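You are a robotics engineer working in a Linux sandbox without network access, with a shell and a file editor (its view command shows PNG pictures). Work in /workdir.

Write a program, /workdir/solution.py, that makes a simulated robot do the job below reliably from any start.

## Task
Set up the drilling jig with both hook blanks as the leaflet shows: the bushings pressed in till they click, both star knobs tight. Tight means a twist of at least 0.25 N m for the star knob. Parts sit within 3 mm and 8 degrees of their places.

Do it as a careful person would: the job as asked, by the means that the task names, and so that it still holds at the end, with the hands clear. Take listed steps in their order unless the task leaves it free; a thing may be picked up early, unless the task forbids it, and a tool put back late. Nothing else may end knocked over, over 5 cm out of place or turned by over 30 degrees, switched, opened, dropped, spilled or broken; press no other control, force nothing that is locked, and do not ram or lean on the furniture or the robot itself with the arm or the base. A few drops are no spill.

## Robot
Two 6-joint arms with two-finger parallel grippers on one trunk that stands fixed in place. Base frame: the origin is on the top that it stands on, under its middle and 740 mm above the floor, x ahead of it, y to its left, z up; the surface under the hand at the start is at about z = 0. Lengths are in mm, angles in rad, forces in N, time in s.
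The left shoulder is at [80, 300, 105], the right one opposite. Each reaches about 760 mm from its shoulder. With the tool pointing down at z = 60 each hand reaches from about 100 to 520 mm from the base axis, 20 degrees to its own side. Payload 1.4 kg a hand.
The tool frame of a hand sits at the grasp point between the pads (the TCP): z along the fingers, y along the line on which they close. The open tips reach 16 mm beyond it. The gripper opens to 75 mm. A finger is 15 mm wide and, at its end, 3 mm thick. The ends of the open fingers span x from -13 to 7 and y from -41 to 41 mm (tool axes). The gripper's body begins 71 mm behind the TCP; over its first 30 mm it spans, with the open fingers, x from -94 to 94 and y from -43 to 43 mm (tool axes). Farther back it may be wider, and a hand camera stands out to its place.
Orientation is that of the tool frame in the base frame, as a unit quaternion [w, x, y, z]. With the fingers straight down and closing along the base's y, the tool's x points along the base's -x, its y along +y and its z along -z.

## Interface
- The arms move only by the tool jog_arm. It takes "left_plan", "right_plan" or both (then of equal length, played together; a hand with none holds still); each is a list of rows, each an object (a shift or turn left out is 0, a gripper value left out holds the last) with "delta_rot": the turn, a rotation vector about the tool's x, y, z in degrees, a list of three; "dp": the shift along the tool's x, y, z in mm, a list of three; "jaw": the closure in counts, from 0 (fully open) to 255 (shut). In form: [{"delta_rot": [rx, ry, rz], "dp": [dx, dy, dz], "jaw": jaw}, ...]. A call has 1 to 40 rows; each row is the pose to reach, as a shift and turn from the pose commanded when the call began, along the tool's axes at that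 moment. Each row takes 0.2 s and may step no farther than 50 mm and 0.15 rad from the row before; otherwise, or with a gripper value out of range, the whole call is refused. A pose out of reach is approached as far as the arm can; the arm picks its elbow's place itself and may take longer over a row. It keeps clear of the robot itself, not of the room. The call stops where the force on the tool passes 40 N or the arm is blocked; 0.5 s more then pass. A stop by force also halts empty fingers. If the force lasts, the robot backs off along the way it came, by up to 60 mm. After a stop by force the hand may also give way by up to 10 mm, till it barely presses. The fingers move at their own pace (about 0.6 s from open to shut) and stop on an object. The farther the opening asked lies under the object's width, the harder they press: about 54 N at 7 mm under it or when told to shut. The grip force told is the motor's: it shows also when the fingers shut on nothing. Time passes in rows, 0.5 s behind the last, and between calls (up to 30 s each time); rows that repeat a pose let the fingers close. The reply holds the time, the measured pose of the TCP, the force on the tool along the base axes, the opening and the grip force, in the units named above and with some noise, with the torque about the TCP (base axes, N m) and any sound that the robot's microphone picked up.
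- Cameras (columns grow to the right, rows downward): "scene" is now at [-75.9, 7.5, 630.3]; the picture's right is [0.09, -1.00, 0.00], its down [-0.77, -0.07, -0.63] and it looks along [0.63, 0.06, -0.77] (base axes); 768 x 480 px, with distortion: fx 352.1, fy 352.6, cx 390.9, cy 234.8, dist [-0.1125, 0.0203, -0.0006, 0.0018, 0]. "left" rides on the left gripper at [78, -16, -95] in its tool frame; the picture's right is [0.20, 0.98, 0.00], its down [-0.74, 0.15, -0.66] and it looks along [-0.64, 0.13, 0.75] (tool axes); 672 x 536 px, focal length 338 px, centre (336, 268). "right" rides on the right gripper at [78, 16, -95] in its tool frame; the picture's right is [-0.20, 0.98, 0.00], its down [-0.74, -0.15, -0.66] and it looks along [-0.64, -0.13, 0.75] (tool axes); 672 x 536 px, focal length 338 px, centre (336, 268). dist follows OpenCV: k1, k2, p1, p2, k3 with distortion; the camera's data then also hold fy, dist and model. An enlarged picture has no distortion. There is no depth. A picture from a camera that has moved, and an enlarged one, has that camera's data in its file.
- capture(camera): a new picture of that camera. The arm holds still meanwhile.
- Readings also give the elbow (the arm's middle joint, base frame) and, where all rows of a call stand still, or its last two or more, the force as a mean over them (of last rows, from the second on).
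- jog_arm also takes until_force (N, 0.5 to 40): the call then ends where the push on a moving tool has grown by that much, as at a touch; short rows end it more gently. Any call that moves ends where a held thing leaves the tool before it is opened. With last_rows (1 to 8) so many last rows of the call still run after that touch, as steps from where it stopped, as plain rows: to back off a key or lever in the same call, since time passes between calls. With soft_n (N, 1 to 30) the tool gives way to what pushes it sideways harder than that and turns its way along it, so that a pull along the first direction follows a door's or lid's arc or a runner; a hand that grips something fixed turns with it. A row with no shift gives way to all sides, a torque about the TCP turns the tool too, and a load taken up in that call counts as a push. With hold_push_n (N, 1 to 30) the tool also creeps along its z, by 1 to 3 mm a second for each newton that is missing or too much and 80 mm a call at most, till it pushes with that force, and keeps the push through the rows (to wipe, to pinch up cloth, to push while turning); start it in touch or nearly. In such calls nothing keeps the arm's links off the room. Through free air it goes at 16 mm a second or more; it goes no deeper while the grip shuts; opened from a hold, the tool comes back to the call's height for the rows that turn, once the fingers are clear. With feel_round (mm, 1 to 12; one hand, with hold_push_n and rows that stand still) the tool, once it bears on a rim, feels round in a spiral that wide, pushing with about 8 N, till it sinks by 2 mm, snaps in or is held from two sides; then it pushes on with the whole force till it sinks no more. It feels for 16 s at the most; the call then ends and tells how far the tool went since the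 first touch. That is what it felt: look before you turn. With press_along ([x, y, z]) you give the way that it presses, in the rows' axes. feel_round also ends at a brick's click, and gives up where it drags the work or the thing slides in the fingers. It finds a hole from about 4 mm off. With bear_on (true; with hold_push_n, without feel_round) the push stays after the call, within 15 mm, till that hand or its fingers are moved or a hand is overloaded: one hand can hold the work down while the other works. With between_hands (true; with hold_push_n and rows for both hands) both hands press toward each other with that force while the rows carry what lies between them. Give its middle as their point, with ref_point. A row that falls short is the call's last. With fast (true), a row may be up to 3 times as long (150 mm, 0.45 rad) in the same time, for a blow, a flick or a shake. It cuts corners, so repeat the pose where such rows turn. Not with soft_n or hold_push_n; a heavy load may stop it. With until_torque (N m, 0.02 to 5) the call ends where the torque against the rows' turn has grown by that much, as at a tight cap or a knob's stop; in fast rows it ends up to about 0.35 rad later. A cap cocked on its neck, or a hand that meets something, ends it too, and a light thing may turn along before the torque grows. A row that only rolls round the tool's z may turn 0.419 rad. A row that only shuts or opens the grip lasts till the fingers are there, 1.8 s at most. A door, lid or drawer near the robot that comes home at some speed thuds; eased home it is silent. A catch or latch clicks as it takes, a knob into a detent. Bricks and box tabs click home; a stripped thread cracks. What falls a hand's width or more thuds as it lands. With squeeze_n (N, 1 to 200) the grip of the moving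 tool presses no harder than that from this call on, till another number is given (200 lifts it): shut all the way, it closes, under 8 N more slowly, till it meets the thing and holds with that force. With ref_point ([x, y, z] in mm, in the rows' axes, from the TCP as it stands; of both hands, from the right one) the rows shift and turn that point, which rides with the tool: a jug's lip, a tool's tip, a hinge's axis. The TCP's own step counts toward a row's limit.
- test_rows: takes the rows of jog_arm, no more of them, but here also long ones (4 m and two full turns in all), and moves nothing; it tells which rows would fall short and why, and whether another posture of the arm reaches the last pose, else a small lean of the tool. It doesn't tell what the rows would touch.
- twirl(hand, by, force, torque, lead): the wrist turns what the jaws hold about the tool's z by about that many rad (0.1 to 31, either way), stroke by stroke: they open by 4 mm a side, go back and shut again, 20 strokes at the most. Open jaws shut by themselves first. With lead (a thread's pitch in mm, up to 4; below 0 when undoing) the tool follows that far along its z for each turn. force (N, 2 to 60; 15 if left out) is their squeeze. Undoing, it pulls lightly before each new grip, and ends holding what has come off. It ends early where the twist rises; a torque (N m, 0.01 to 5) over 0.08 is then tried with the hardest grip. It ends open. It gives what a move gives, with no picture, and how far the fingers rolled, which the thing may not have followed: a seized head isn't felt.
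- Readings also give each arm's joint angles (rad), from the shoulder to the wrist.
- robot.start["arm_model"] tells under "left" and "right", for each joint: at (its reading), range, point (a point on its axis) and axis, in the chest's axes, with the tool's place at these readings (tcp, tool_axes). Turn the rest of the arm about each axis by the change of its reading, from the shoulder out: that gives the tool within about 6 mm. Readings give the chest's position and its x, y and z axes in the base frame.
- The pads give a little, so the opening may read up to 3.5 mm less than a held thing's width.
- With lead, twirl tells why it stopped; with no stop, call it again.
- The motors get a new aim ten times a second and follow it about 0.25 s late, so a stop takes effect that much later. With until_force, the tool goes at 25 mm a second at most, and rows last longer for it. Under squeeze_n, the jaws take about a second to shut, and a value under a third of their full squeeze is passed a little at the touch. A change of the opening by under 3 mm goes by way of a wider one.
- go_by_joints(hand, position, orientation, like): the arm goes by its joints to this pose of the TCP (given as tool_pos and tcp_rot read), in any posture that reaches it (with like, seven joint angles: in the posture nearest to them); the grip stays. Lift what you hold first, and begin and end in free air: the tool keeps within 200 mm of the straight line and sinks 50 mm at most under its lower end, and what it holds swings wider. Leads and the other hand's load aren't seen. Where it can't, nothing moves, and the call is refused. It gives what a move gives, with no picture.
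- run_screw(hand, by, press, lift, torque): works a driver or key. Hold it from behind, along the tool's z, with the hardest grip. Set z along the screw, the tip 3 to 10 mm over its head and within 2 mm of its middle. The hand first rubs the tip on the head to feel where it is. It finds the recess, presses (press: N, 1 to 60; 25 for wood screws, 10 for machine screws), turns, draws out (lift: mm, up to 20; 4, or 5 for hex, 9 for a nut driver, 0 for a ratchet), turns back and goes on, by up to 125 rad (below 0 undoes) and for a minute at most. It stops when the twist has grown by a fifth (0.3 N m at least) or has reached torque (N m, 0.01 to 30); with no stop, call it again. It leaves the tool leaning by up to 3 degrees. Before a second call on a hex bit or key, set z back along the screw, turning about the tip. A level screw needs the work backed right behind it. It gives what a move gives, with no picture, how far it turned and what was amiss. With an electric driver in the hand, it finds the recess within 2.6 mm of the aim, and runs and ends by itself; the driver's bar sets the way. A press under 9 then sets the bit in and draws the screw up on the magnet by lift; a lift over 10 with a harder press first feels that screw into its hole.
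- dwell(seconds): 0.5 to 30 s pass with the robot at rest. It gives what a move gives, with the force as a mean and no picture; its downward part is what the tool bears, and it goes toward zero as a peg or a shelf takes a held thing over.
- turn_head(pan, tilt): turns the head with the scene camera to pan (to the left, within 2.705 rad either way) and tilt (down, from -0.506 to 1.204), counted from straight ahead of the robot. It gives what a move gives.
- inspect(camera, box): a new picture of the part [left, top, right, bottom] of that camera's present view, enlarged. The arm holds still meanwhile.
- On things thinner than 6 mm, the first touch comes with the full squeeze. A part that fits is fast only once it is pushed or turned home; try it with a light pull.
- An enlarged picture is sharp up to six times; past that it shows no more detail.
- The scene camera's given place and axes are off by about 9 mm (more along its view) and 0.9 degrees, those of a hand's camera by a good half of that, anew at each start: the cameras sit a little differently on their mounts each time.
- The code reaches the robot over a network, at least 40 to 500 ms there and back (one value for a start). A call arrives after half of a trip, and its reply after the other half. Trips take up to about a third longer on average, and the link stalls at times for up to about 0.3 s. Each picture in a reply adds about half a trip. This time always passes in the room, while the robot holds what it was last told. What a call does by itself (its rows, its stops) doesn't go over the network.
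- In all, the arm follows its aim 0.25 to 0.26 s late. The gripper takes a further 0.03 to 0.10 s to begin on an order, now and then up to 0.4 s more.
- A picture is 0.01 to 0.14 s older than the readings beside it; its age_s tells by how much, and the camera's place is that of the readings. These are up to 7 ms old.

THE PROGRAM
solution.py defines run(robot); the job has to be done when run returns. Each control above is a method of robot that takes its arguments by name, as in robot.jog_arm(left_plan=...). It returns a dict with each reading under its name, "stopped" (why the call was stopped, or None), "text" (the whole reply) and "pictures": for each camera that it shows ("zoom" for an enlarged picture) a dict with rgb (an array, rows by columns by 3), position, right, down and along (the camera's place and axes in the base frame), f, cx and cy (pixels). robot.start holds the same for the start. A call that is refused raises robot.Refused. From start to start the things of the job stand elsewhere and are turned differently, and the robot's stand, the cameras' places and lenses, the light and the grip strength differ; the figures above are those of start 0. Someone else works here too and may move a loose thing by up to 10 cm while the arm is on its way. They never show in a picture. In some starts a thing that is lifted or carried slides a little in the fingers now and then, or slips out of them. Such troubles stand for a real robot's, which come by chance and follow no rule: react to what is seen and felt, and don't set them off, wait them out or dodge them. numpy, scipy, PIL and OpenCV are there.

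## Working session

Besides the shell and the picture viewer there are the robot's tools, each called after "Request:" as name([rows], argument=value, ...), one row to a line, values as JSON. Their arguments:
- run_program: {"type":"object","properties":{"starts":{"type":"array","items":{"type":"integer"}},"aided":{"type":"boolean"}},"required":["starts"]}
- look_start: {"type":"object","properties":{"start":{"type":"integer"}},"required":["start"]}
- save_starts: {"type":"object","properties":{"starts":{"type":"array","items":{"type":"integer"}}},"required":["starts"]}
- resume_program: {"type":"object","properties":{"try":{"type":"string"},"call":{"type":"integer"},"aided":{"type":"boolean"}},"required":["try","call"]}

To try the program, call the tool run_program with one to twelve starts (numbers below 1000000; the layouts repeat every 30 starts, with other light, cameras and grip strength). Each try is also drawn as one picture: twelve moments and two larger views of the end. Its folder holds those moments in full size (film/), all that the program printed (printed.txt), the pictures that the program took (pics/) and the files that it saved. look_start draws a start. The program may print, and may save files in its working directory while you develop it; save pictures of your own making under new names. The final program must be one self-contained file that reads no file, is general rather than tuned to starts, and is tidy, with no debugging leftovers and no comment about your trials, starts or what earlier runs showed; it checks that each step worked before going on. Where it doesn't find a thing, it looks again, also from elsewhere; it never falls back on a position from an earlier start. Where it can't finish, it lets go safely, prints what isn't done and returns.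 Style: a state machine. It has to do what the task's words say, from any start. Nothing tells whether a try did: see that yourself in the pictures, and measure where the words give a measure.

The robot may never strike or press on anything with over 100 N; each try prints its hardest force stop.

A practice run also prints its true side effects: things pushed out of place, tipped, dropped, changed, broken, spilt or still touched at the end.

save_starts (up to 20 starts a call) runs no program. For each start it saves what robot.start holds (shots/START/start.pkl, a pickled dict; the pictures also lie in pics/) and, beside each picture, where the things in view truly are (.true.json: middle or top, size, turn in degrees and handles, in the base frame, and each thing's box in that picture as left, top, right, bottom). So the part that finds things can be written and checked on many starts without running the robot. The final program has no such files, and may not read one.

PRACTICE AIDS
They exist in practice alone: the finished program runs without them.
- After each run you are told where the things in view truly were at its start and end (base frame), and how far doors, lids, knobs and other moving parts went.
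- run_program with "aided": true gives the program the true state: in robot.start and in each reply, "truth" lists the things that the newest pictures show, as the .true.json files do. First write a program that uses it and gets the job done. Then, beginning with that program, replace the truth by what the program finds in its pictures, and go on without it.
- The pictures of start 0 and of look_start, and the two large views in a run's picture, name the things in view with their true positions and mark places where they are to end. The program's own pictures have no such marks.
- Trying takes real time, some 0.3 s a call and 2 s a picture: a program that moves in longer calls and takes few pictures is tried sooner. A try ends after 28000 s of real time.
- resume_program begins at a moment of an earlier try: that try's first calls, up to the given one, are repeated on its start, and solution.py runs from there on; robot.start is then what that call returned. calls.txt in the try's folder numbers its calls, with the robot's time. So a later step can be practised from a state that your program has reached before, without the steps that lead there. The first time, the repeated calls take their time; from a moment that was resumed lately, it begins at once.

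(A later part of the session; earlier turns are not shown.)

```bash
cd /workdir && cat src/a_math.py src/b_shape.py src/c_models.py
```

```text
"""Sets up the drilling jig as its leaflet shows.

All that is known of the room is kept as solids in the frame of the build
board. Cameras, arms and parts are located by fitting these solids to the edges
in the pictures, and each part is steered onto its seat under the hand's camera.
"""

import contextlib
import enum
import itertools
import math
from collections import Counter
from dataclasses import dataclass

import cv2
import numpy as np
from scipy.spatial import ConvexHull
from scipy.spatial.transform import Rotation

# ---------------------------------------------------------------------------
# Poses (4 x 4 matrices, millimetres)
# ---------------------------------------------------------------------------

DEG = math.pi / 180
UP = np.array([0.0, 0.0, 1.0])
X, Y, Z = 0, 1, 2
inv = np.linalg.inv
norm = np.linalg.norm


class Trouble(Exception):
    """A step did not go as intended."""


class NoWay(Trouble):
    """A move was not begun, as the arm cannot make it."""


def pose(position=(0, 0, 0), rotation=None):
    T = np.eye(4)
    T[:3, 3] = position
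    if rotation is not None:
        T[:3, :3] = rotation
    return T


def shift(x=0.0, y=0.0, z=0.0):
    return pose((x, y, z))


def turn(axis, angle):
    """Rotation about X, Y or Z; an array of angles gives an array of poses."""
    c, s = np.cos(angle), np.sin(angle)
    i, j = (axis + 1) % 3, (axis + 2) % 3
    T = np.zeros(np.shape(angle) + (4, 4)) + np.eye(4)
    T[..., i, i], T[..., i, j], T[..., j, i], T[..., j, j] = c, -s, s, c
    return T


def rot_matrix(vector):
    return cv2.Rodrigues(np.asarray(vector, float))[0]


def rot_vector(T):
    return Rotation.from_matrix(T[..., :3, :3]).as_rotvec()


def about(point, vector, move=(0, 0, 0)):
    """Turn by a rotation vector about a point, then shift."""
    R = rot_matrix(vector)
    return pose(point - R @ point + move, R)


def apply(T, points):
    """Move points by a pose, or a list of points by each of many poses."""
    origin = T[:3, 3] if T.ndim == 2 else T[..., None, :3, 3]
    return np.asarray(points, float) @ np.swapaxes(T[..., :3, :3], -1, -2) + origin


def heading(T):
    return math.atan2(T[1, 0], T[0, 0])


def angle_between(a, b):
    return math.atan2(norm(np.cross(a, b)), np.dot(a, b))


def turn_onto(a, b):
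    """The shortest rotation vector that takes direction a to direction b."""
    axis = np.cross(a, b)
    return axis / max(norm(axis), 1e-12) * angle_between(a, b)


def gap(A, B):
    """Distance and angle between poses."""
    cos = (np.sum(A[..., :3, :3] * B[..., :3, :3], (-1, -2)) - 1) / 2
    return norm(A[..., :3, 3] - B[..., :3, 3], axis=-1), np.arccos(np.clip(cos, -1, 1))


def between(A, B, count):
    """Poses in so many even steps along the straight line from A to B."""
    vector, move = rot_vector(B @ inv(A)), B[:3, 3] - A[:3, 3]
    return np.array([about(A[:3, 3], vector * k, move * k) @ A for k in np.arange(1, count + 1) / count])



# ---------------------------------------------------------------------------
# Solids
# ---------------------------------------------------------------------------

# Log brightness, redness and blueness of each material, and their spreads.
PALETTE = {
    'unknown': (4.80, -0.10, -0.10, 3.00, 3.00, 3.00),
    'robot': (4.80, -0.10, -0.10, 3.00, 3.00, 3.00),
    'table': (5.00, -0.19, -0.02, 0.40, 0.08, 0.08),
    'paper': (5.30, -0.19, 0.00, 0.40, 0.10, 0.10),
    'board': (4.58, -0.41, -0.17, 0.40, 0.10, 0.09),
    'base': (5.15, -0.10, -0.17, 0.50, 0.09, 0.11),
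    'cleat': (4.90, 0.00, -0.31, 0.50, 0.11, 0.13),
    'fence': (4.37, 0.05, -0.20, 0.40, 0.15, 0.13),
    'red': (4.35, 0.64, -0.07, 0.50, 0.25, 0.15),
    'blank': (4.80, -0.07, -0.21, 0.60, 0.10, 0.14),
    'steel': (4.95, -0.15, -0.07, 0.55, 0.12, 0.13),
    'blue': (4.66, -0.55, 0.51, 0.40, 0.20, 0.20),
    'brass': (4.25, 0.03, -1.00, 0.60, 0.25, 0.35),
    'black': (4.00, -0.20, 0.00, 0.50, 0.12, 0.13),
    'foot': (4.45, -0.22, 0.06, 0.45, 0.10, 0.10),
    'finger': (3.90, -0.20, 0.03, 0.50, 0.11, 0.11),
}
MATERIALS = list(PALETTE)
COLOURS = np.array(list(PALETTE.values()), np.float32)


def rectangle(x0, x1, y0, y1):
    return np.array([(x0, y0), (x1, y0), (x1, y1), (x0, y1)], float)


def arc(x, y, radius, start, end, count):
    a = np.linspace(start, end, count) * DEG
    return np.stack([x + radius * np.cos(a), y + radius * np.sin(a)], 1)


def circle(radius, x=0.0, y=0.0, count=28):
    return arc(x, y, radius, 0, 360, count + 1)[:-1]


def inset(outline, by):
    """A counter-clockwise outline with its sides moved inward."""
    side = np.roll(outline, -1, 0) - outline
    inward = np.stack([-side[:, 1], side[:, 0]], 1) / norm(side, axis=1)[:, None]
    before = np.roll(inward, 1, 0)
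    return outline + by * (inward + before) / (1 + np.sum(inward * before, 1))[:, None]


def ring(outline, z):
    return np.column_stack([outline, np.full(len(outline), float(z))])


def walls(outline, z0, z1, bevel=0.0):
    """The rings of an upright prism, with bevelled rims if asked."""
    if not bevel:
        return [ring(outline, z0), ring(outline, z1)]
    rim = inset(outline, bevel)
    return [ring(rim, z0), ring(outline, z0 + abs(bevel)), ring(outline, z1 - abs(bevel)), ring(rim, z1)]


def turned(profile, x=0.0, y=0.0):
    """The rings of a lathe part from its (radius, z) profile."""
    return [ring(circle(r, x, y), z) for r, z in profile]


def block(material, x0, x1, y0, y1, z0, z1):
    return material, walls(rectangle(*sorted((x0, x1)), *sorted((y0, y1))), z0, z1), []


def lattice(low, high, spacing):
    """Points at most so far apart that fill a box."""
    axes = [np.linspace(a, b, math.ceil((b - a) / spacing) + 1) for a, b in zip(low, high)]
    return np.stack(np.meshgrid(*axes), -1).reshape(-1, len(axes))


class Shape:
    """Solids made of stacked rings, with sample points along their edges.

    Each solid is (material, rings, bores); a bore is a stack of rings too.
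    """

    def __init__(self, solids, spacing=1.5):
        self.faces, materials, stacks = [], [], []
        for material, rings, bores in solids:
            bottom, top = [], []
            for k, stack in enumerate([rings, *bores]):
                first = sum(len(r) for r in stacks)
                stacks.extend(stack)
                index = first + np.arange(len(stack) * len(stack[0])).reshape(len(stack), -1)
                index = index[:, ::-1] if k else index
                bottom.append(index[0, ::-1])
                top.append(index[-1])
                for low, high in zip(index, index[1:]):
                    quads = np.stack([low, np.roll(low, -1), np.roll(high, -1), high], 1)
                    self.faces.extend([quad] for quad in quads)
            self.faces.extend([bottom, top])
            materials.extend([MATERIALS.index(material)] * (len(self.faces) - len(materials)))
        self.vertices = np.vstack(stacks)
        self.materials = np.array(materials)
        corners = [self.vertices[loops[0]] for loops in self.faces]
        self.middles = np.array([c.mean(0) for c in corners])
        normals = np.array([np.cross(c, np.roll(c, -1, 0)).sum(0) for c in corners])
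        self.normals = normals / norm(normals, axis=1)[:, None]
        self._sample_edges(spacing)

    def _sample_edges(self, spacing):
        owner = {(a, b): k for k, loops in enumerate(self.faces) for loop in loops
                 for a, b in zip(loop, np.roll(loop, -1))}
        edges = np.array([(a, b, k, owner[b, a]) for (a, b), k in owner.items() if a < b])
        span = self.vertices[edges[:, 1]] - self.vertices[edges[:, 0]]
        length = norm(span, axis=1)
        counts = np.maximum(np.round(length / spacing), 1).astype(int)
        self.edge_of = np.repeat(np.arange(len(edges)), counts)
        self.fraction = np.concatenate([(np.arange(n) + 0.5) / n for n in counts])[:, None]
        self.ends = edges[self.edge_of, :2]
        self.sides = edges[self.edge_of, 2:]
        self.points = self.vertices[self.ends[:, 0]] + self.fraction * span[self.edge_of]
        self.tangents = (span / length[:, None])[self.edge_of]
        bend = np.sum(self.normals[self.sides[:, 0]] * self.normals[self.sides[:, 1]], 1)
        self.sharp = bend < math.cos(35 * DEG)

# ---------------------------------------------------------------------------
# The workplace, in the frame of the build board (origin on the table under its middle)
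# ---------------------------------------------------------------------------

BOTH = (1, -1)
BOARD_SIZE, BOARD_TOP = (260, 680), 11.0
BASE_TOP, STUD_TOP = 29.0, 70.0
STUD_X, STUD_Y = -5.0, 98.0
THREAD_LENGTH, LEAD = 7.3, 1.25 / (2 * math.pi)     # the lead is in mm for each rad
BASE_PLACE = shift(15)
LEAFLET_WIDTH, LEAFLET_DEPTH, LEAFLET_HEIGHT = 420.0, 150.0, 265.0

TABLE = Shape([block('table', -415, 370, -600, 600, -20, 0)], 200)
SURROUNDS = Shape([block('unknown', 355, 420, -700, 700, 0, 700), block('unknown', -480, 420, -700, -590, 0, 700),
                   block('unknown', -480, 420, 610, 700, 0, 80)], 200)
BOARD = Shape([block('board', -130, 130, -340, 340, 0, BOARD_TOP)], 2.5)
FITTINGS = Shape([solid for s in BOTH for solid in (
    block('cleat', -7, 37, s * 121, s * 131, BOARD_TOP, 19.2),
    block('cleat', 15 + s * 56, 15 + s * 66, -40, 40, BOARD_TOP, 19.2),
    block('cleat', s * 80, s * 88, 166, 234, BOARD_TOP, 19),
    block('cleat', s * 80, s * 88, -200, -160, BOARD_TOP, 19),
    ('cleat', walls(rectangle(s * 35 - 15, s * 35 + 15, -255, -225), BOARD_TOP, 22),
     [walls(circle(6.9, s * 35, -240), BOARD_TOP, 22)]))])
BASE = Shape([block('base', -55, 55, -120, 120, BOARD_TOP, BASE_TOP),
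              block('fence', -38, -23.4, -79.8, 79.8, BASE_TOP - 1, 34.1),
              *(('steel', turned([(3.95, BASE_TOP), (3.95, STUD_TOP - 0.9), (3.05, STUD_TOP)], STUD_X, s * STUD_Y), [])
                for s in BOTH)])
LEAFLET = Shape([('paper', [ring(rectangle(x, x + 4, -LEAFLET_WIDTH / 2, LEAFLET_WIDTH / 2), z)
                            for x, z in ((0, 0), (LEAFLET_DEPTH, LEAFLET_HEIGHT))], [])], 4)

# ---------------------------------------------------------------------------
# The robot's outward shape
# ---------------------------------------------------------------------------

POST = Shape([('robot', [*turned([(58, 0), (58, 20), (36, 24)]), ring(circle(36, -150), 480)], [])], 200)
PEDESTAL = Shape([('robot', turned([(37, -105), (37, -70), (48, -60), (48, 60)]), [])], 200)
FOOT_CORNERS = ((27, 92, 0), (-27, 92, 90), (-27, -92, 180), (27, -92, 270))
FOOT = Shape([('foot', walls(np.vstack([arc(x, y, 8, a, a + 90, 4) for x, y, a in FOOT_CORNERS]), -105, -104.6), [])], 2.5)
LIMBS = [Shape([block('robot', *box)], 200) for box in (
    (-45, 45, -48, 48, -40, 310), (-45, 285, -45, 45, -40, 105), (-40, 40, -45, 45, -110, 40), (-95, 110, -50, 50, -190, 16))]

TIP = 16.0
FULL_OPENING = 75.0
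# Sections of a finger in the tool frame: z, back and front x, inner and outer y from the pad.
FINGER_SECTIONS = np.array([(-60.8, -88.0, 4.0, 5.45, 25.2), (-48.7, -63.4, 6.0, 3.07, 23.2),
                            (-11.4, -28.7, 6.66, 0.64, 7.05), (11.6, -8.7, 6.3, -0.25, 3.3),
                            (TIP, -3.4, 5.85, 0.0, 2.64)])
PALM = Shape([block('finger', -92, 4, -45, 45, -100, -70)], 200)


def finger_shape(side, with_carriage):
    rings = [ring(rectangle(back, front, *sorted((side * inner, side * outer))), z)
             for z, back, front, inner, outer in FINGER_SECTIONS]
    carriage = [block('finger', -15.8, 6.3, -35.4 * side, 22.9 * side, -68.8, -63)] if with_carriage else []
    return Shape([('finger', rings, []), *carriage], 1.0)


FINGERS = {(side, carriage): finger_shape(side, carriage) for side in BOTH for carriage in (False, True)}


def finger_points(opening, levels):
    """Points on both fingers' sections at these levels."""
    points = []
    for z in levels:
        back, front, inner, outer = (np.interp(z, FINGER_SECTIONS[:, 0], column) for column in FINGER_SECTIONS.T[1:])
        points.append(lattice((back, inner + opening / 2, z), (front, outer + opening / 2, z), 7 - z / 8))
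    points = np.vstack(points)
    return np.vstack([points, points * (1, -1, 1)])


def hand_points(side, opening):
    """Points on the fingertips, on the rest of the fingers, and on the body and its camera."""
    body = np.vstack([lattice((-92, -45, -100), (6, 45, -70), 30), lattice((-80, -36, -170), (-8, 36, -130), 40),
                      lattice((66, -14, -116), (94, 14, -90), 14) - (0, 16 * side, 0)])
    return finger_points(opening, (TIP, 11.6, 6)), finger_points(opening, (-2, -11, -23, -36, -49, -61)), body


# ---------------------------------------------------------------------------
# The parts: their shapes, their symmetries and the ways to grip them
# ---------------------------------------------------------------------------

LEAN_STEP = 7.5 * DEG
LEANS = np.arange(0, 360, 7.5) * DEG


@dataclass
class Pinch:
    """The fingers close along an axis of the part through a centre, from any side round that axis."""
    centre: tuple
    axis: int
    width: float
    depths: tuple       # how far the tips may reach past the centre, best first
    seats: bool = True  # whether the part may go onto the jig from this grip


@dataclass
class Grip:
    tool: np.ndarray    # in the part's frame
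    pinch: Pinch
    cost: float

    @property
    def opening(self):
        return min(self.pinch.width + 13, FULL_OPENING)


class Kind:
    """A kind of part. Its frame lies in its middle, with z up as it sits in the jig."""

    def __init__(self, name, solids, pieces, fold, pinches, rests, spacing=1.5, spins=(0,)):
        self.name, self.shape = name, Shape(solids, spacing)
        self.spins = turn(Z, np.array(spins) * DEG)     # turns by which a round part looks a little different
        self.pieces = [np.vstack(rings) for rings in pieces]
        # A part is known by the colour of its last solid.
        self.material, mark, _ = solids[-1]
        self.marks = self.pieces if len(solids) == 1 else [np.vstack(mark)]
        self.area = ConvexHull(np.vstack(self.marks)[:, :2]).volume
        self.round = fold > 2
        self.twins = turn(Z, np.arange(fold) * 360 / fold * DEG)
        self.rests = rests
        self.size = np.ptp(self.shape.vertices, axis=0)
        self.radius = norm(self.shape.vertices, axis=1).max()
        self.long = self.radius > 60
        self.bulk = lattice(-self.size / 2, self.size / 2, 10)
        self.attitudes = list(self._attitudes(fold))
        hulls = [ConvexHull(piece).equations for piece in self.pieces]
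        self.grips = [self._grip(pinch, flip, rank, lean, hulls) for pinch in pinches
                      for flip in (BOTH if fold == 1 else (1,)) for rank in range(len(pinch.depths)) for lean in LEANS]

    def _attitudes(self, fold):
        """The ways in which the part may lie, each with its odds."""
        if self.round:
            tilts = [turn(Y, tilt * DEG) for tilt in (0, 25, 50, 75, 100, 125, 155, 180)]
        else:
            tilts = [turn(X, tilt * DEG) for tilt in ((0, 90, 180, 270) if len(self.rests) > 1 else (0,))]
        for number, tilt in enumerate(tilts):
            count = max(round(16 * norm(tilt[:2, 2])), 1) if self.round else round(self.radius / 1.5 / fold)
            for yaw in np.arange(count) * 360 / count / (1 if self.round else fold):
                yield turn(Z, yaw * DEG) @ tilt, 0.95 if number else 1.0

    @staticmethod
    def _grip(pinch, flip, rank, lean, hulls):
        y, z = flip * np.eye(3)[pinch.axis], -np.eye(3)[Y if pinch.axis == Z else Z]
        square = pose(pinch.centre, np.stack([np.cross(y, z), y, z], 1))
        tool = square @ turn(Y, lean) @ shift(z=pinch.depths[rank] - TIP)
        fingers = apply(tool, finger_points(pinch.width + 4, (TIP, 10, 4, -2, -8, -14, -20, -30, -40)))
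        blocked = any(np.any(np.all(fingers @ hull[:, :3].T + hull[:, 3] < 1, 1)) for hull in hulls)
        return Grip(tool, pinch, math.inf if blocked else 0.6 * rank + (0 if pinch.seats else 3))

    def lowest(self, T):
        return apply(T, self.shape.vertices)[:, 2].min()

    def highest(self, T):
        return apply(T, self.shape.vertices)[:, 2].max()

    def clearance(self, T):
        """How far the fingers have to rise from a grip to be clear of the part."""
        return self.highest(T) - T[2, 3] + 12

    def nearest_twin(self, goal, T):
        """Of the poses that look just like the goal, the one that T reaches with the least turn."""
        if self.round:
            return pose(goal[:3, 3], rot_matrix(turn_onto(T[:3, 2], goal[:3, 2])) @ T[:3, :3])
        twins = goal @ self.twins
        return twins[np.argmin(gap(twins, T)[1])]


def nest_plate():
    outside = walls(rectangle(-112, 112, -26, 26), -4, 4)
    holes = [walls(circle(4.6, s * STUD_Y, -8), -4, 4) for s in BOTH]
    pocket = np.array([(-35.7, -20.7), (35.7, -20.7), (35.7, 20.7), (5, 20.7), (5, 4.7), (-35.7, 4.7)])
    pockets = [walls(pocket + (s * 43, 0), -4, 4) for s in BOTH]
    return Kind('nest plate', [('red', outside, holes + pockets)], [outside], 1,
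                [Pinch((-2, 0, 0), Y, 52, (2.5, 1.2, 0, -1))], [np.eye(4)])


def guide_bar():
    outside = walls(rectangle(-112, 112, -14, 14), -5, 5)
    holes = [walls(circle(r, s * x), -5, 5) for s in BOTH for r, x in ((4.3, STUD_Y), (6, 43))]
    return Kind('guide bar', [('steel', outside, holes), block('blue', -26, 26, -8, 8, 4.8, 5.1)], [outside], 2,
                [Pinch((0, 0, 0), Y, 28, (3.3, 2, 0.5))], [np.eye(4)])


def hook_blank():
    heel, tip = arc(28, -13, 7, -90, 0, 6), arc(27.2, 12.2, 7.8, 0, 170, 11)
    outline = np.vstack([[(-35, -20)], heel, tip, arc(11.3, 12.7, 8.9, -12, -80, 5), [(10.5, 3.8), (-35, 3.8)]])
    shank, hook = np.vstack([[(-35, -20)], heel, [(35, 3.8), (-35, 3.8)]]), np.vstack([[(16, 3.8), (35, 3.8)], tip])
    pinches = [Pinch((-6, -8, 4.5), Y, 24, (3.8, 2.3, 0.8)), Pinch((0, -4.5, 0), X, 70, (5, 3), False),
               Pinch((0, -8, 0), Z, 19, (5,), False)]
    return Kind('hook blank', [('blank', walls(outline, -9.4, 9.4), [])],
                [walls(shank, -9.4, 9.4), walls(hook, -9.4, 9.4)], 1, pinches, [np.eye(4), turn(X, 90 * DEG)], 1.0)


def drill_bushing():
    outside = turned([(4.8, -9), (6, -7.8), (6, 0), (8.2, 0), (9, 0.8), (9, 8.2), (8.2, 9)])
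    bore = turned([(3.2, -9), (2.5, -8.3), (2.5, 8.3), (3.2, 9)])
    return Kind('drill bushing', [('brass', outside, [bore])], [outside[:3], outside[3:]], 24,
                [Pinch((0, 0, 4.8), Y, 18, (2.6, 1.3)), Pinch((0, 0, -4.5), Y, 12, (2.6, 1.3), False)],
                [np.eye(4), turn(Y, 90 * DEG)], 0.6)


def star_knob():
    def section(z, radius, lobes=0.0):
        a = np.arange(40) * 9 * DEG
        return ring(circle(1, count=40) * (radius + lobes * np.cos(5 * a))[:, None], z - 12.5)

    outside = [section(0, 10.3), section(10.5, 10.3), section(10.5, 16.5, 1.7), section(12.9, 19, 1.7),
               section(21.8, 19, 1.7), section(25, 16.5, 1.7)]
    return Kind('star knob', [('black', outside, [turned([(4.2, -12.5), (4.2, 11.6), (5.1, 12.5)])])],
                [outside[:2], outside[2:]], 20, [Pinch((0, 0, 5), Y, 40, (6.5, 3.5))], [np.eye(4), turn(Y, 90 * DEG)], 1.0,
                (0, 24, 48))


KINDS = PLATE, BLANK, BAR, BUSHING, KNOB = nest_plate(), hook_blank(), guide_bar(), drill_bushing(), star_knob()


@dataclass(eq=False)
class Thing:
    name: str
    shape: Shape
    pose: np.ndarray
    kind: Kind = None


@dataclass(eq=False)
class Seat:
    """A place in the jig, given in the frame of the base or of the part that carries it."""
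    name: str
    kind: Kind
    host: str
    place: np.ndarray
    entry: float        # how far over its place the part first meets the jig
    let_go: float = 0.0  # how far over its place the fingers have to leave it
    part: Thing = None
    done: bool = False
    fast: bool = False  # whether a bushing has clicked, or a knob is tight


def leaflet_steps():
    """The seats in the leaflet's order, the left one of a pair first."""
    sides = (('left', 1), ('right', -1))
    return [
        Seat('nest plate', PLATE, 'base', shift(STUD_X + 8, 0, 33) @ turn(Z, -90 * DEG), 41, 4),
        *(Seat(f'{name} blank', BLANK, 'nest plate', shift(-43 * s, 0, 5.5), 8, 0.5) for name, s in sides),
        Seat('guide bar', BAR, 'base', shift(STUD_X, 0, 53) @ turn(Z, -90 * DEG), 22),
        *(Seat(f'{name} bushing', BUSHING, 'guide bar', shift(-43 * s, 0, 5), 9) for name, s in sides),
        *(Seat(f'{name} knob', KNOB, 'base', shift(STUD_X, STUD_Y * s, 70.5), 12, THREAD_LENGTH) for name, s in sides)]
```

```bash
cd /workdir && cat src/d_vision.py src/e_world.py
```

```text
# ---------------------------------------------------------------------------
# Vision: solids are drawn where they are believed to be, and their edges are
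# moved onto the edges of the picture
# ---------------------------------------------------------------------------

NEAR_PLANE = 15.0
TONE = np.array([[1 / 3, 1 / 3, 1 / 3], [1, -1, 0], [0, -1, 1]], np.float32)
CONTRAST = np.array([1.0, 1.3, 1.3], np.float32)
SHADE = 0.5


def tones(rgb):
    """Log brightness, redness and blueness."""
    return np.log(np.asarray(rgb, np.float32) + 8) @ TONE.T


class View:
    """A picture without distortion, and the pose of the camera that took it."""

    def __init__(self, picture, camera_pose):
        self.rgb = cv2.GaussianBlur(np.asarray(picture['rgb'], np.float32), (0, 0), 0.6)
        self.height, self.width = self.rgb.shape[:2]
        self.f = float(picture['f'])
        self.centre = np.array([picture['cx'], picture['cy']], float) - 0.5
        self.pose = camera_pose
        self.cast = None

    def project(self, points):
        local = apply(inv(self.pose), points)
        return self.pixels(local), local[..., 2]

    def pixels(self, local):
        return local[..., :2] / np.maximum(local[..., 2:], 1e-3) * self.f + self.centre

    def rays(self, uv):
        uv = np.asarray(uv, float)
        return np.concatenate([(uv - self.centre) / self.f, np.ones(uv.shape[:-1] + (1,))], -1)

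    def on_plane(self, uv, z):
        ray = self.rays(uv) @ self.pose[:3, :3].T
        return self.pose[:3, 3] + ray * (z - self.pose[2, 3]) / ray[..., 2:]

    def inside(self, uv, margin=0):
        return ((uv[..., 0] >= margin) & (uv[..., 0] <= self.width - 1 - margin)
                & (uv[..., 1] >= margin) & (uv[..., 1] <= self.height - 1 - margin))


def clip_near(loop):
    if loop[:, 2].min() >= NEAR_PLANE:
        return loop
    kept = []
    for a, b in zip(loop, np.roll(loop, -1, 0)):
        if a[2] >= NEAR_PLANE:
            kept.append(a)
        if (a[2] >= NEAR_PLANE) != (b[2] >= NEAR_PLANE):
            kept.append(a + (b - a) * (NEAR_PLANE - a[2]) / (b[2] - a[2]))
    return np.array(kept).reshape(-1, 3)


class Drawing:
    """The face, body and material that each pixel of a view should show."""

    def __init__(self, view, bodies):
        self.view, self.names = view, list(bodies)
        self.face = np.zeros((view.height, view.width), np.int32)
        nearness = self.nearness = np.zeros(self.face.shape, np.float32)
        planes, owners, materials = [np.zeros((1, 3))], [[-1]], [[0]]
        across = ((np.arange(view.width) - view.centre[0]) / view.f).astype(np.float32)
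        down = ((np.arange(view.height) - view.centre[1]) / view.f).astype(np.float32)[:, None]
        size, count = np.array([view.width, view.height]), 1
        for number, (shape, T) in enumerate(bodies.values()):
            M = inv(view.pose) @ T
            vertices, normals = apply(M, shape.vertices), shape.normals @ M[:3, :3].T
            offsets = np.sum(normals * apply(M, shape.middles), 1)
            plane = (normals / np.minimum(offsets, -1e-6)[:, None]).astype(np.float32)
            uv, ahead = view.pixels(vertices), vertices[:, 2].min() >= NEAR_PLANE
            unseen = vertices[:, 2].max() < NEAR_PLANE or ahead and np.any((uv.max(0) < 0) | (uv.min(0) > size))
            for k in [] if unseen else np.flatnonzero(offsets < -1e-3):
                loops = [uv[loop] if ahead else view.pixels(clip_near(vertices[loop])) for loop in shape.faces[k]]
                if len(loops[0]) < 3:
                    continue
                u0, v0 = np.maximum(loops[0].min(0), 0).astype(int)
                u1, v1 = np.minimum(loops[0].max(0) + 2, size).astype(int)
                if u1 <= u0 or v1 <= v0:
                    continue
                mask = np.zeros((v1 - v0, u1 - u0), np.uint8)
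                cv2.fillPoly(mask, [((p - (u0, v0)) * 16).astype(np.int32) for p in loops if len(p) > 2], 1, shift=4)
                near = plane[k, 0] * across[u0:u1] + (plane[k, 1] * down[v0:v1] + plane[k, 2])
                near = np.minimum(near, np.float32(1 / max(vertices[shape.faces[k][0], 2].min(), NEAR_PLANE)))
                front = (mask > 0) & (near > nearness[v0:v1, u0:u1])
                nearness[v0:v1, u0:u1][front] = near[front]
                self.face[v0:v1, u0:u1][front] = count + k
            planes.append(plane)
            owners.append([number] * len(plane))
            materials.append(shape.materials)
            count += len(plane)
        self.planes, self.owners = np.vstack(planes), np.concatenate(owners)
        self.materials = np.concatenate(materials)

    def face_at(self, uv):
        u = np.clip(np.round(uv[:, 0]), 0, self.view.width - 1).astype(int)
        v = np.clip(np.round(uv[:, 1]), 0, self.view.height - 1).astype(int)
        return self.face[v, u]

    def mask(self, names):
        return np.isin(self.owners, [self.names.index(n) for n in names if n in self.names])[self.face]

    def colour_cast(self):
        """How the picture's tones differ from the nominal ones, judged on the large surfaces."""
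        material = self.materials[self.face[::6, ::6]]
        large = np.isin(material, [MATERIALS.index(m) for m in ('table', 'board', 'base')])
        if large.sum() < 200:
            return np.zeros(3, np.float32)
        return np.median(tones(self.view.rgb[::6, ::6][large]) - COLOURS[material[large], :3], 0)


def likeness(tone, material, shade=0.0):
    """From 0 to 1: how well the tones suit the materials, if shadow may take so much off their brightness."""
    model = COLOURS[material]
    miss = tone - model[..., :3]
    miss[..., 0] -= np.clip(miss[..., 0], -shade, 0)
    return np.exp(-0.25 * np.sum((miss / model[..., 3:]) ** 2, -1))


class Edges:
    """The visible edge points of some bodies in a view, and the picture's edges near each."""

    CHOICES = 4

    def __init__(self, drawing, bodies, names, spacing):
        view = self.view = drawing.view
        eye = view.pose[:3, 3]
        hand = drawing.mask([n for n in drawing.names if 'finger' in n and n not in names])
        hand = cv2.dilate(hand.astype(np.uint8), np.ones((7, 7), np.uint8))
        found = []
        for name in names:
            shape, T = bodies[name]
            sight = apply(inv(T), eye) - shape.points
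            facing = np.einsum('nkj,nj->nk', shape.normals[shape.sides], sight) > 0
            index = np.flatnonzero((facing[:, 0] != facing[:, 1]) | (facing[:, 0] & shape.sharp))
            points = apply(T, shape.points[index])
            uv, depth = view.project(points)
            seen = view.inside(uv, 3) & (depth > NEAR_PLANE)
            index, points, uv, depth = index[seen], points[seen], uv[seen], depth[seen]
            along = view.project(points + 0.1 * shape.tangents[index] @ T[:3, :3].T)[0] - uv
            normal = along[:, ::-1] * (-1, 1) / (norm(along, axis=1)[:, None] + 1e-9)
            faces = np.stack([drawing.face_at(uv + s * normal) for s in (-1.7, 1.7)], 1)
            behind = 1 / np.maximum(np.einsum('nkj,nj->nk', drawing.planes[faces], view.rays(uv)), 1e-6)
            clear = behind > depth[:, None] - 1.5 - 2 * depth[:, None] / view.f
            own = drawing.owners[faces] == drawing.names.index(name)
            keep = clear.any(1) & (clear | own).all(1) & own.any(1) & (norm(along, axis=1) > 0.015 * view.f / depth)
            keep &= hand[uv[:, 1].astype(int), uv[:, 0].astype(int)] == 0
            cell = np.column_stack([uv // spacing, shape.sides[index].min(1)])[keep]
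            pick = np.flatnonzero(keep)[np.unique(cell, axis=0, return_index=True)[1]]
            sides = np.stack([drawing.materials[drawing.face_at(uv[pick] + s * normal[pick])] for s in (-2.5, 2.5)], 1)
            found.append((points[pick], uv[pick], normal[pick], sides))
        self.points, self.uv, self.normal, self.sides = map(np.concatenate, zip(*found))
        self.outline = self.sides[:, 0] != self.sides[:, 1]

    def search(self, reach):
        """Find the likeliest few edges within so many pixels of each point."""
        view, count = self.view, len(self.uv)
        steps = np.arange(-reach - 3, reach + 4, dtype=np.float32)
        line = self.uv[:, None] + steps[None, :, None] * self.normal[:, None]
        aside = (self.normal[:, ::-1] * (1, -1))[:, None]
        rgb = sum(cv2.remap(view.rgb, (line + s * aside).astype(np.float32), None, cv2.INTER_LINEAR,
                            borderMode=cv2.BORDER_REPLICATE) for s in (-1.3, 0, 1.3)) / 3
        tone = tones(rgb) - view.cast
        contrast = norm((tone[:, 4:-2] - tone[:, 2:-4]) * CONTRAST, axis=2)
        before, after = (tone[:, :-6] + tone[:, 1:-5]) / 2, (tone[:, 6:] + tone[:, 5:-1]) / 2
        match = (0.05 + likeness(before, self.sides[:, :1], SHADE)) * (0.05 + likeness(after, self.sides[:, 1:], SHADE))
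        slope = norm(rgb[:, 4:-2] - rgb[:, 2:-4], axis=2)
        peak = np.zeros(slope.shape, bool)
        peak[:, 1:-1] = (slope[:, 1:-1] >= slope[:, :-2]) & (slope[:, 1:-1] > slope[:, 2:])
        score = peak * view.inside(line[:, 3:-3], 1) * match * contrast ** 3 / (contrast ** 3 + 0.1 ** 3)
        best = np.argsort(-score, 1)[:, :self.CHOICES]
        rows = np.arange(count)[:, None]
        a, b, c = (slope[rows, np.clip(best + d, 0, 2 * reach)] for d in (-1, 0, 1))
        self.offsets = best - reach + np.clip(0.5 * (a - c) / np.minimum(a - 2 * b + c, -1e-6), -0.5, 0.5)
        self.scores = score[rows, best] * np.where(self.outline, 1.0, 0.5)[:, None]

    def linearise(self, D, pivot, axes):
        """Pixel shifts across the edges under the displacement D, and their rates of change."""
        points = apply(D, self.points)
        uv, depth = self.view.project(points)
        slant = np.sum(self.normal * (uv - self.view.centre), 1)
        push = np.column_stack([self.normal * self.view.f, -slant]) / depth[:, None] @ self.view.pose[:3, :3].T
        rates = np.hstack([push @ axes, np.cross(points - apply(D, pivot), push) @ axes])
        return np.sum((uv - self.uv) * self.normal, 1), rates


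@dataclass
class Fit:
    move: np.ndarray        # displacement of the fitted bodies, in the world
    support: float          # share of their outline that the pictures confirm
    count: int              # number of outline points looked at
    information: np.ndarray  # what the pictures tell about the six parameters


def align(views, bodies, names, pivot, sigma, axes=np.eye(3), riders=()):
    """Displace the named bodies as one so that their edges meet those of the pictures.

    sigma holds the doubt (mm along the axes, degrees about them through the pivot).
    Riders move along, but their edges do not count.
    """
    pivot, sigma = np.asarray(pivot, float), np.asarray(sigma, float) * np.repeat([1, DEG], 3)
    x, information, edges = np.zeros(6), np.diag(sigma ** -2), []
    rng = np.random.default_rng(0)

    def displacement(x):
        return about(pivot, axes @ x[3:], axes @ x[:3])

    def refine(x, back, widths):
        for width in widths:
            parts = [e.linearise(displacement(x) @ back, apply(inv(back), pivot), axes) for e in edges]
            moved, rates = map(np.concatenate, zip(*parts))
            miss = offsets - moved[:, None]
            share = scores * np.exp(-0.5 * (miss / width) ** 2)
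            total = share.sum(1)
            weight = share / (total + 0.08)[:, None] / (1.5 * width) ** 2
            information = rates.T @ (rates * weight.sum(1)[:, None]) + np.diag(sigma ** -2)
            x = x + np.linalg.solve(information, rates.T @ (weight * miss).sum(1) - x / sigma ** 2)
        return x, information, total

    for stage in range(5):
        back = inv(displacement(x))
        placed = {n: (s, displacement(x) @ T if n in names or n in riders else T) for n, (s, T) in bodies.items()}
        edges = []
        for view in views:
            drawing = Drawing(view, placed)
            view.cast = drawing.colour_cast()
            edges.append(Edges(drawing, placed, names, 5 if stage else 7))
        edges = [e for e in edges if len(e.uv)]
        if sum(len(e.uv) for e in edges) < 12:
            return Fit(np.eye(4), 0.0, 0, np.zeros((6, 6)))
        rates = np.vstack([e.linearise(np.eye(4), apply(displacement(x), pivot), axes)[1] for e in edges])
        if stage == 0:
            reach = int(np.clip(2.5 * np.percentile(norm(rates * sigma, axis=1), 80), 6, 90))
        for e in edges:
            e.search(reach)
        offsets, scores = np.vstack([e.offsets for e in edges]), np.vstack([e.scores for e in edges])
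        starts, width = [x], min(reach / 3, 2.0)
        if stage == 0 and reach > 8:
            width = max(reach / 9, 2.0)
            starts += best_guesses(rng, rates, sigma, offsets, scores, width)
        widths = np.geomspace(width, max(width / 2.5, 0.6), 10)
        trials = [refine(start, back, widths) for start in starts]
        x, information, total = max(trials, key=lambda t: 0.3 * np.log(0.08 + t[2]).sum() - 0.5 * np.sum((t[0] / sigma) ** 2))
        if reach <= 4:
            break
        reach = max(reach // 3, 4)
    outline = np.concatenate([e.outline for e in edges])
    support = float(max(np.mean(total[outline] > 0.05), np.mean(total > 0.05))) if outline.any() else 0.0
    return Fit(displacement(x), support, int(outline.sum()), information - np.diag(sigma ** -2))


def best_guesses(rng, rates, sigma, offsets, scores, width, count=5):
    """Draw displacements within the doubt and keep those that bring the most edges together."""
    some = rng.permutation(len(rates))[:250]
    guesses = rng.normal(size=(1500, 6)) * sigma * 1.2
    for spread in (0.3, None):
        miss = (offsets[some] - (guesses @ rates[some].T)[..., None]).astype(np.float32)
        merit = np.log(0.15 + np.sum(scores[some] * np.exp(-0.5 * (miss / (1.3 * width)) ** 2), 2)).sum(1)
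        order = np.argsort(-merit)
        if spread is None:
            return list(guesses[order[:4 * count:4]])
        guesses = np.repeat(guesses[order[:30]], 30, 0) + rng.normal(size=(900, 6)) * sigma * spread


# ---------------------------------------------------------------------------
# What is where
# ---------------------------------------------------------------------------

class World:
    """The things in the room, as far as they are known."""

    def __init__(self):
        self.things = {}
        self.seats = leaflet_steps()
        for name, shape in (('table', TABLE), ('board', BOARD), ('fittings', FITTINGS)):
            self.add(name, shape, np.eye(4))
        self.add('base', BASE, BASE_PLACE)

    def add(self, name, shape, T, kind=None):
        self.things[name] = Thing(name, shape, T, kind)
        return self.things[name]

    def add_part(self, kind, T):
        name = next(name for k in range(99) if (name := f'{kind.name} {k}') not in self.things)
        return self.add(name, kind.shape, T, kind)

    def remove(self, thing):
        del self.things[thing.name]

    def bodies(self, without=None):
        return {name: (thing.shape, thing.pose) for name, thing in self.things.items() if thing is not without}

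    def seated(self):
        return [seat.part for seat in self.seats if seat.part]

    def loose(self, kind=None):
        return [thing for thing in self.things.values()
                if thing.kind and kind in (None, thing.kind) and thing not in self.seated()]

    def landmarks(self):
        return ['board', 'fittings', 'base', *(part.name for part in self.seated() if not part.kind.round)]

    def host(self, seat):
        return next((other.part for other in self.seats if other.name == seat.host), self.things['base'])

    def seat_pose(self, seat):
        return self.host(seat).pose @ seat.place

    def wanted(self, kind):
        return sum(seat.kind is kind and not seat.part for seat in self.seats)

    def terrain(self, without=None):
        return Terrain({**self.bodies(without), 'surrounds': (SURROUNDS, np.eye(4))})


class Terrain:
    """The height of everything, as seen from far above."""

    EYE, CELL = 20000.0, 2.0

    def __init__(self, bodies):
        picture = {'rgb': np.zeros((680, 440, 3)), 'f': self.EYE / self.CELL, 'cx': 240, 'cy': 340}
        self.view = View(picture, shift(z=self.EYE) @ turn(X, 180 * DEG))
        nearness = np.maximum(Drawing(self.view, bodies).nearness, 1 / self.EYE)
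        self.maps = {0: (self.EYE - 1 / nearness.astype(float)).astype(np.float32)}

    def height(self, points, margin=0):
        """The highest ground within the margin of each point, sideways; the lowest for a margin below zero."""
        if margin not in self.maps:
            disc = cv2.getStructuringElement(cv2.MORPH_ELLIPSE, (2 * round(abs(margin) / self.CELL) + 1,) * 2)
            self.maps[margin] = (cv2.dilate if margin > 0 else cv2.erode)(self.maps[0], disc)
        scale = self.view.f / (self.EYE - points[..., 2])
        u = np.clip(points[..., 0] * scale + self.view.centre[0] + 0.5, 0, self.view.width - 1)
        v = np.clip(self.view.centre[1] + 0.5 - points[..., 1] * scale, 0, self.view.height - 1)
        return self.maps[margin][v.astype(int), u.astype(int)]

    def room(self, points, sideways, below):
        """By how much the lowest of the points clears the margins; below zero it does not."""
        return (points[..., 2] - self.height(points, sideways)).min(-1) - below
```

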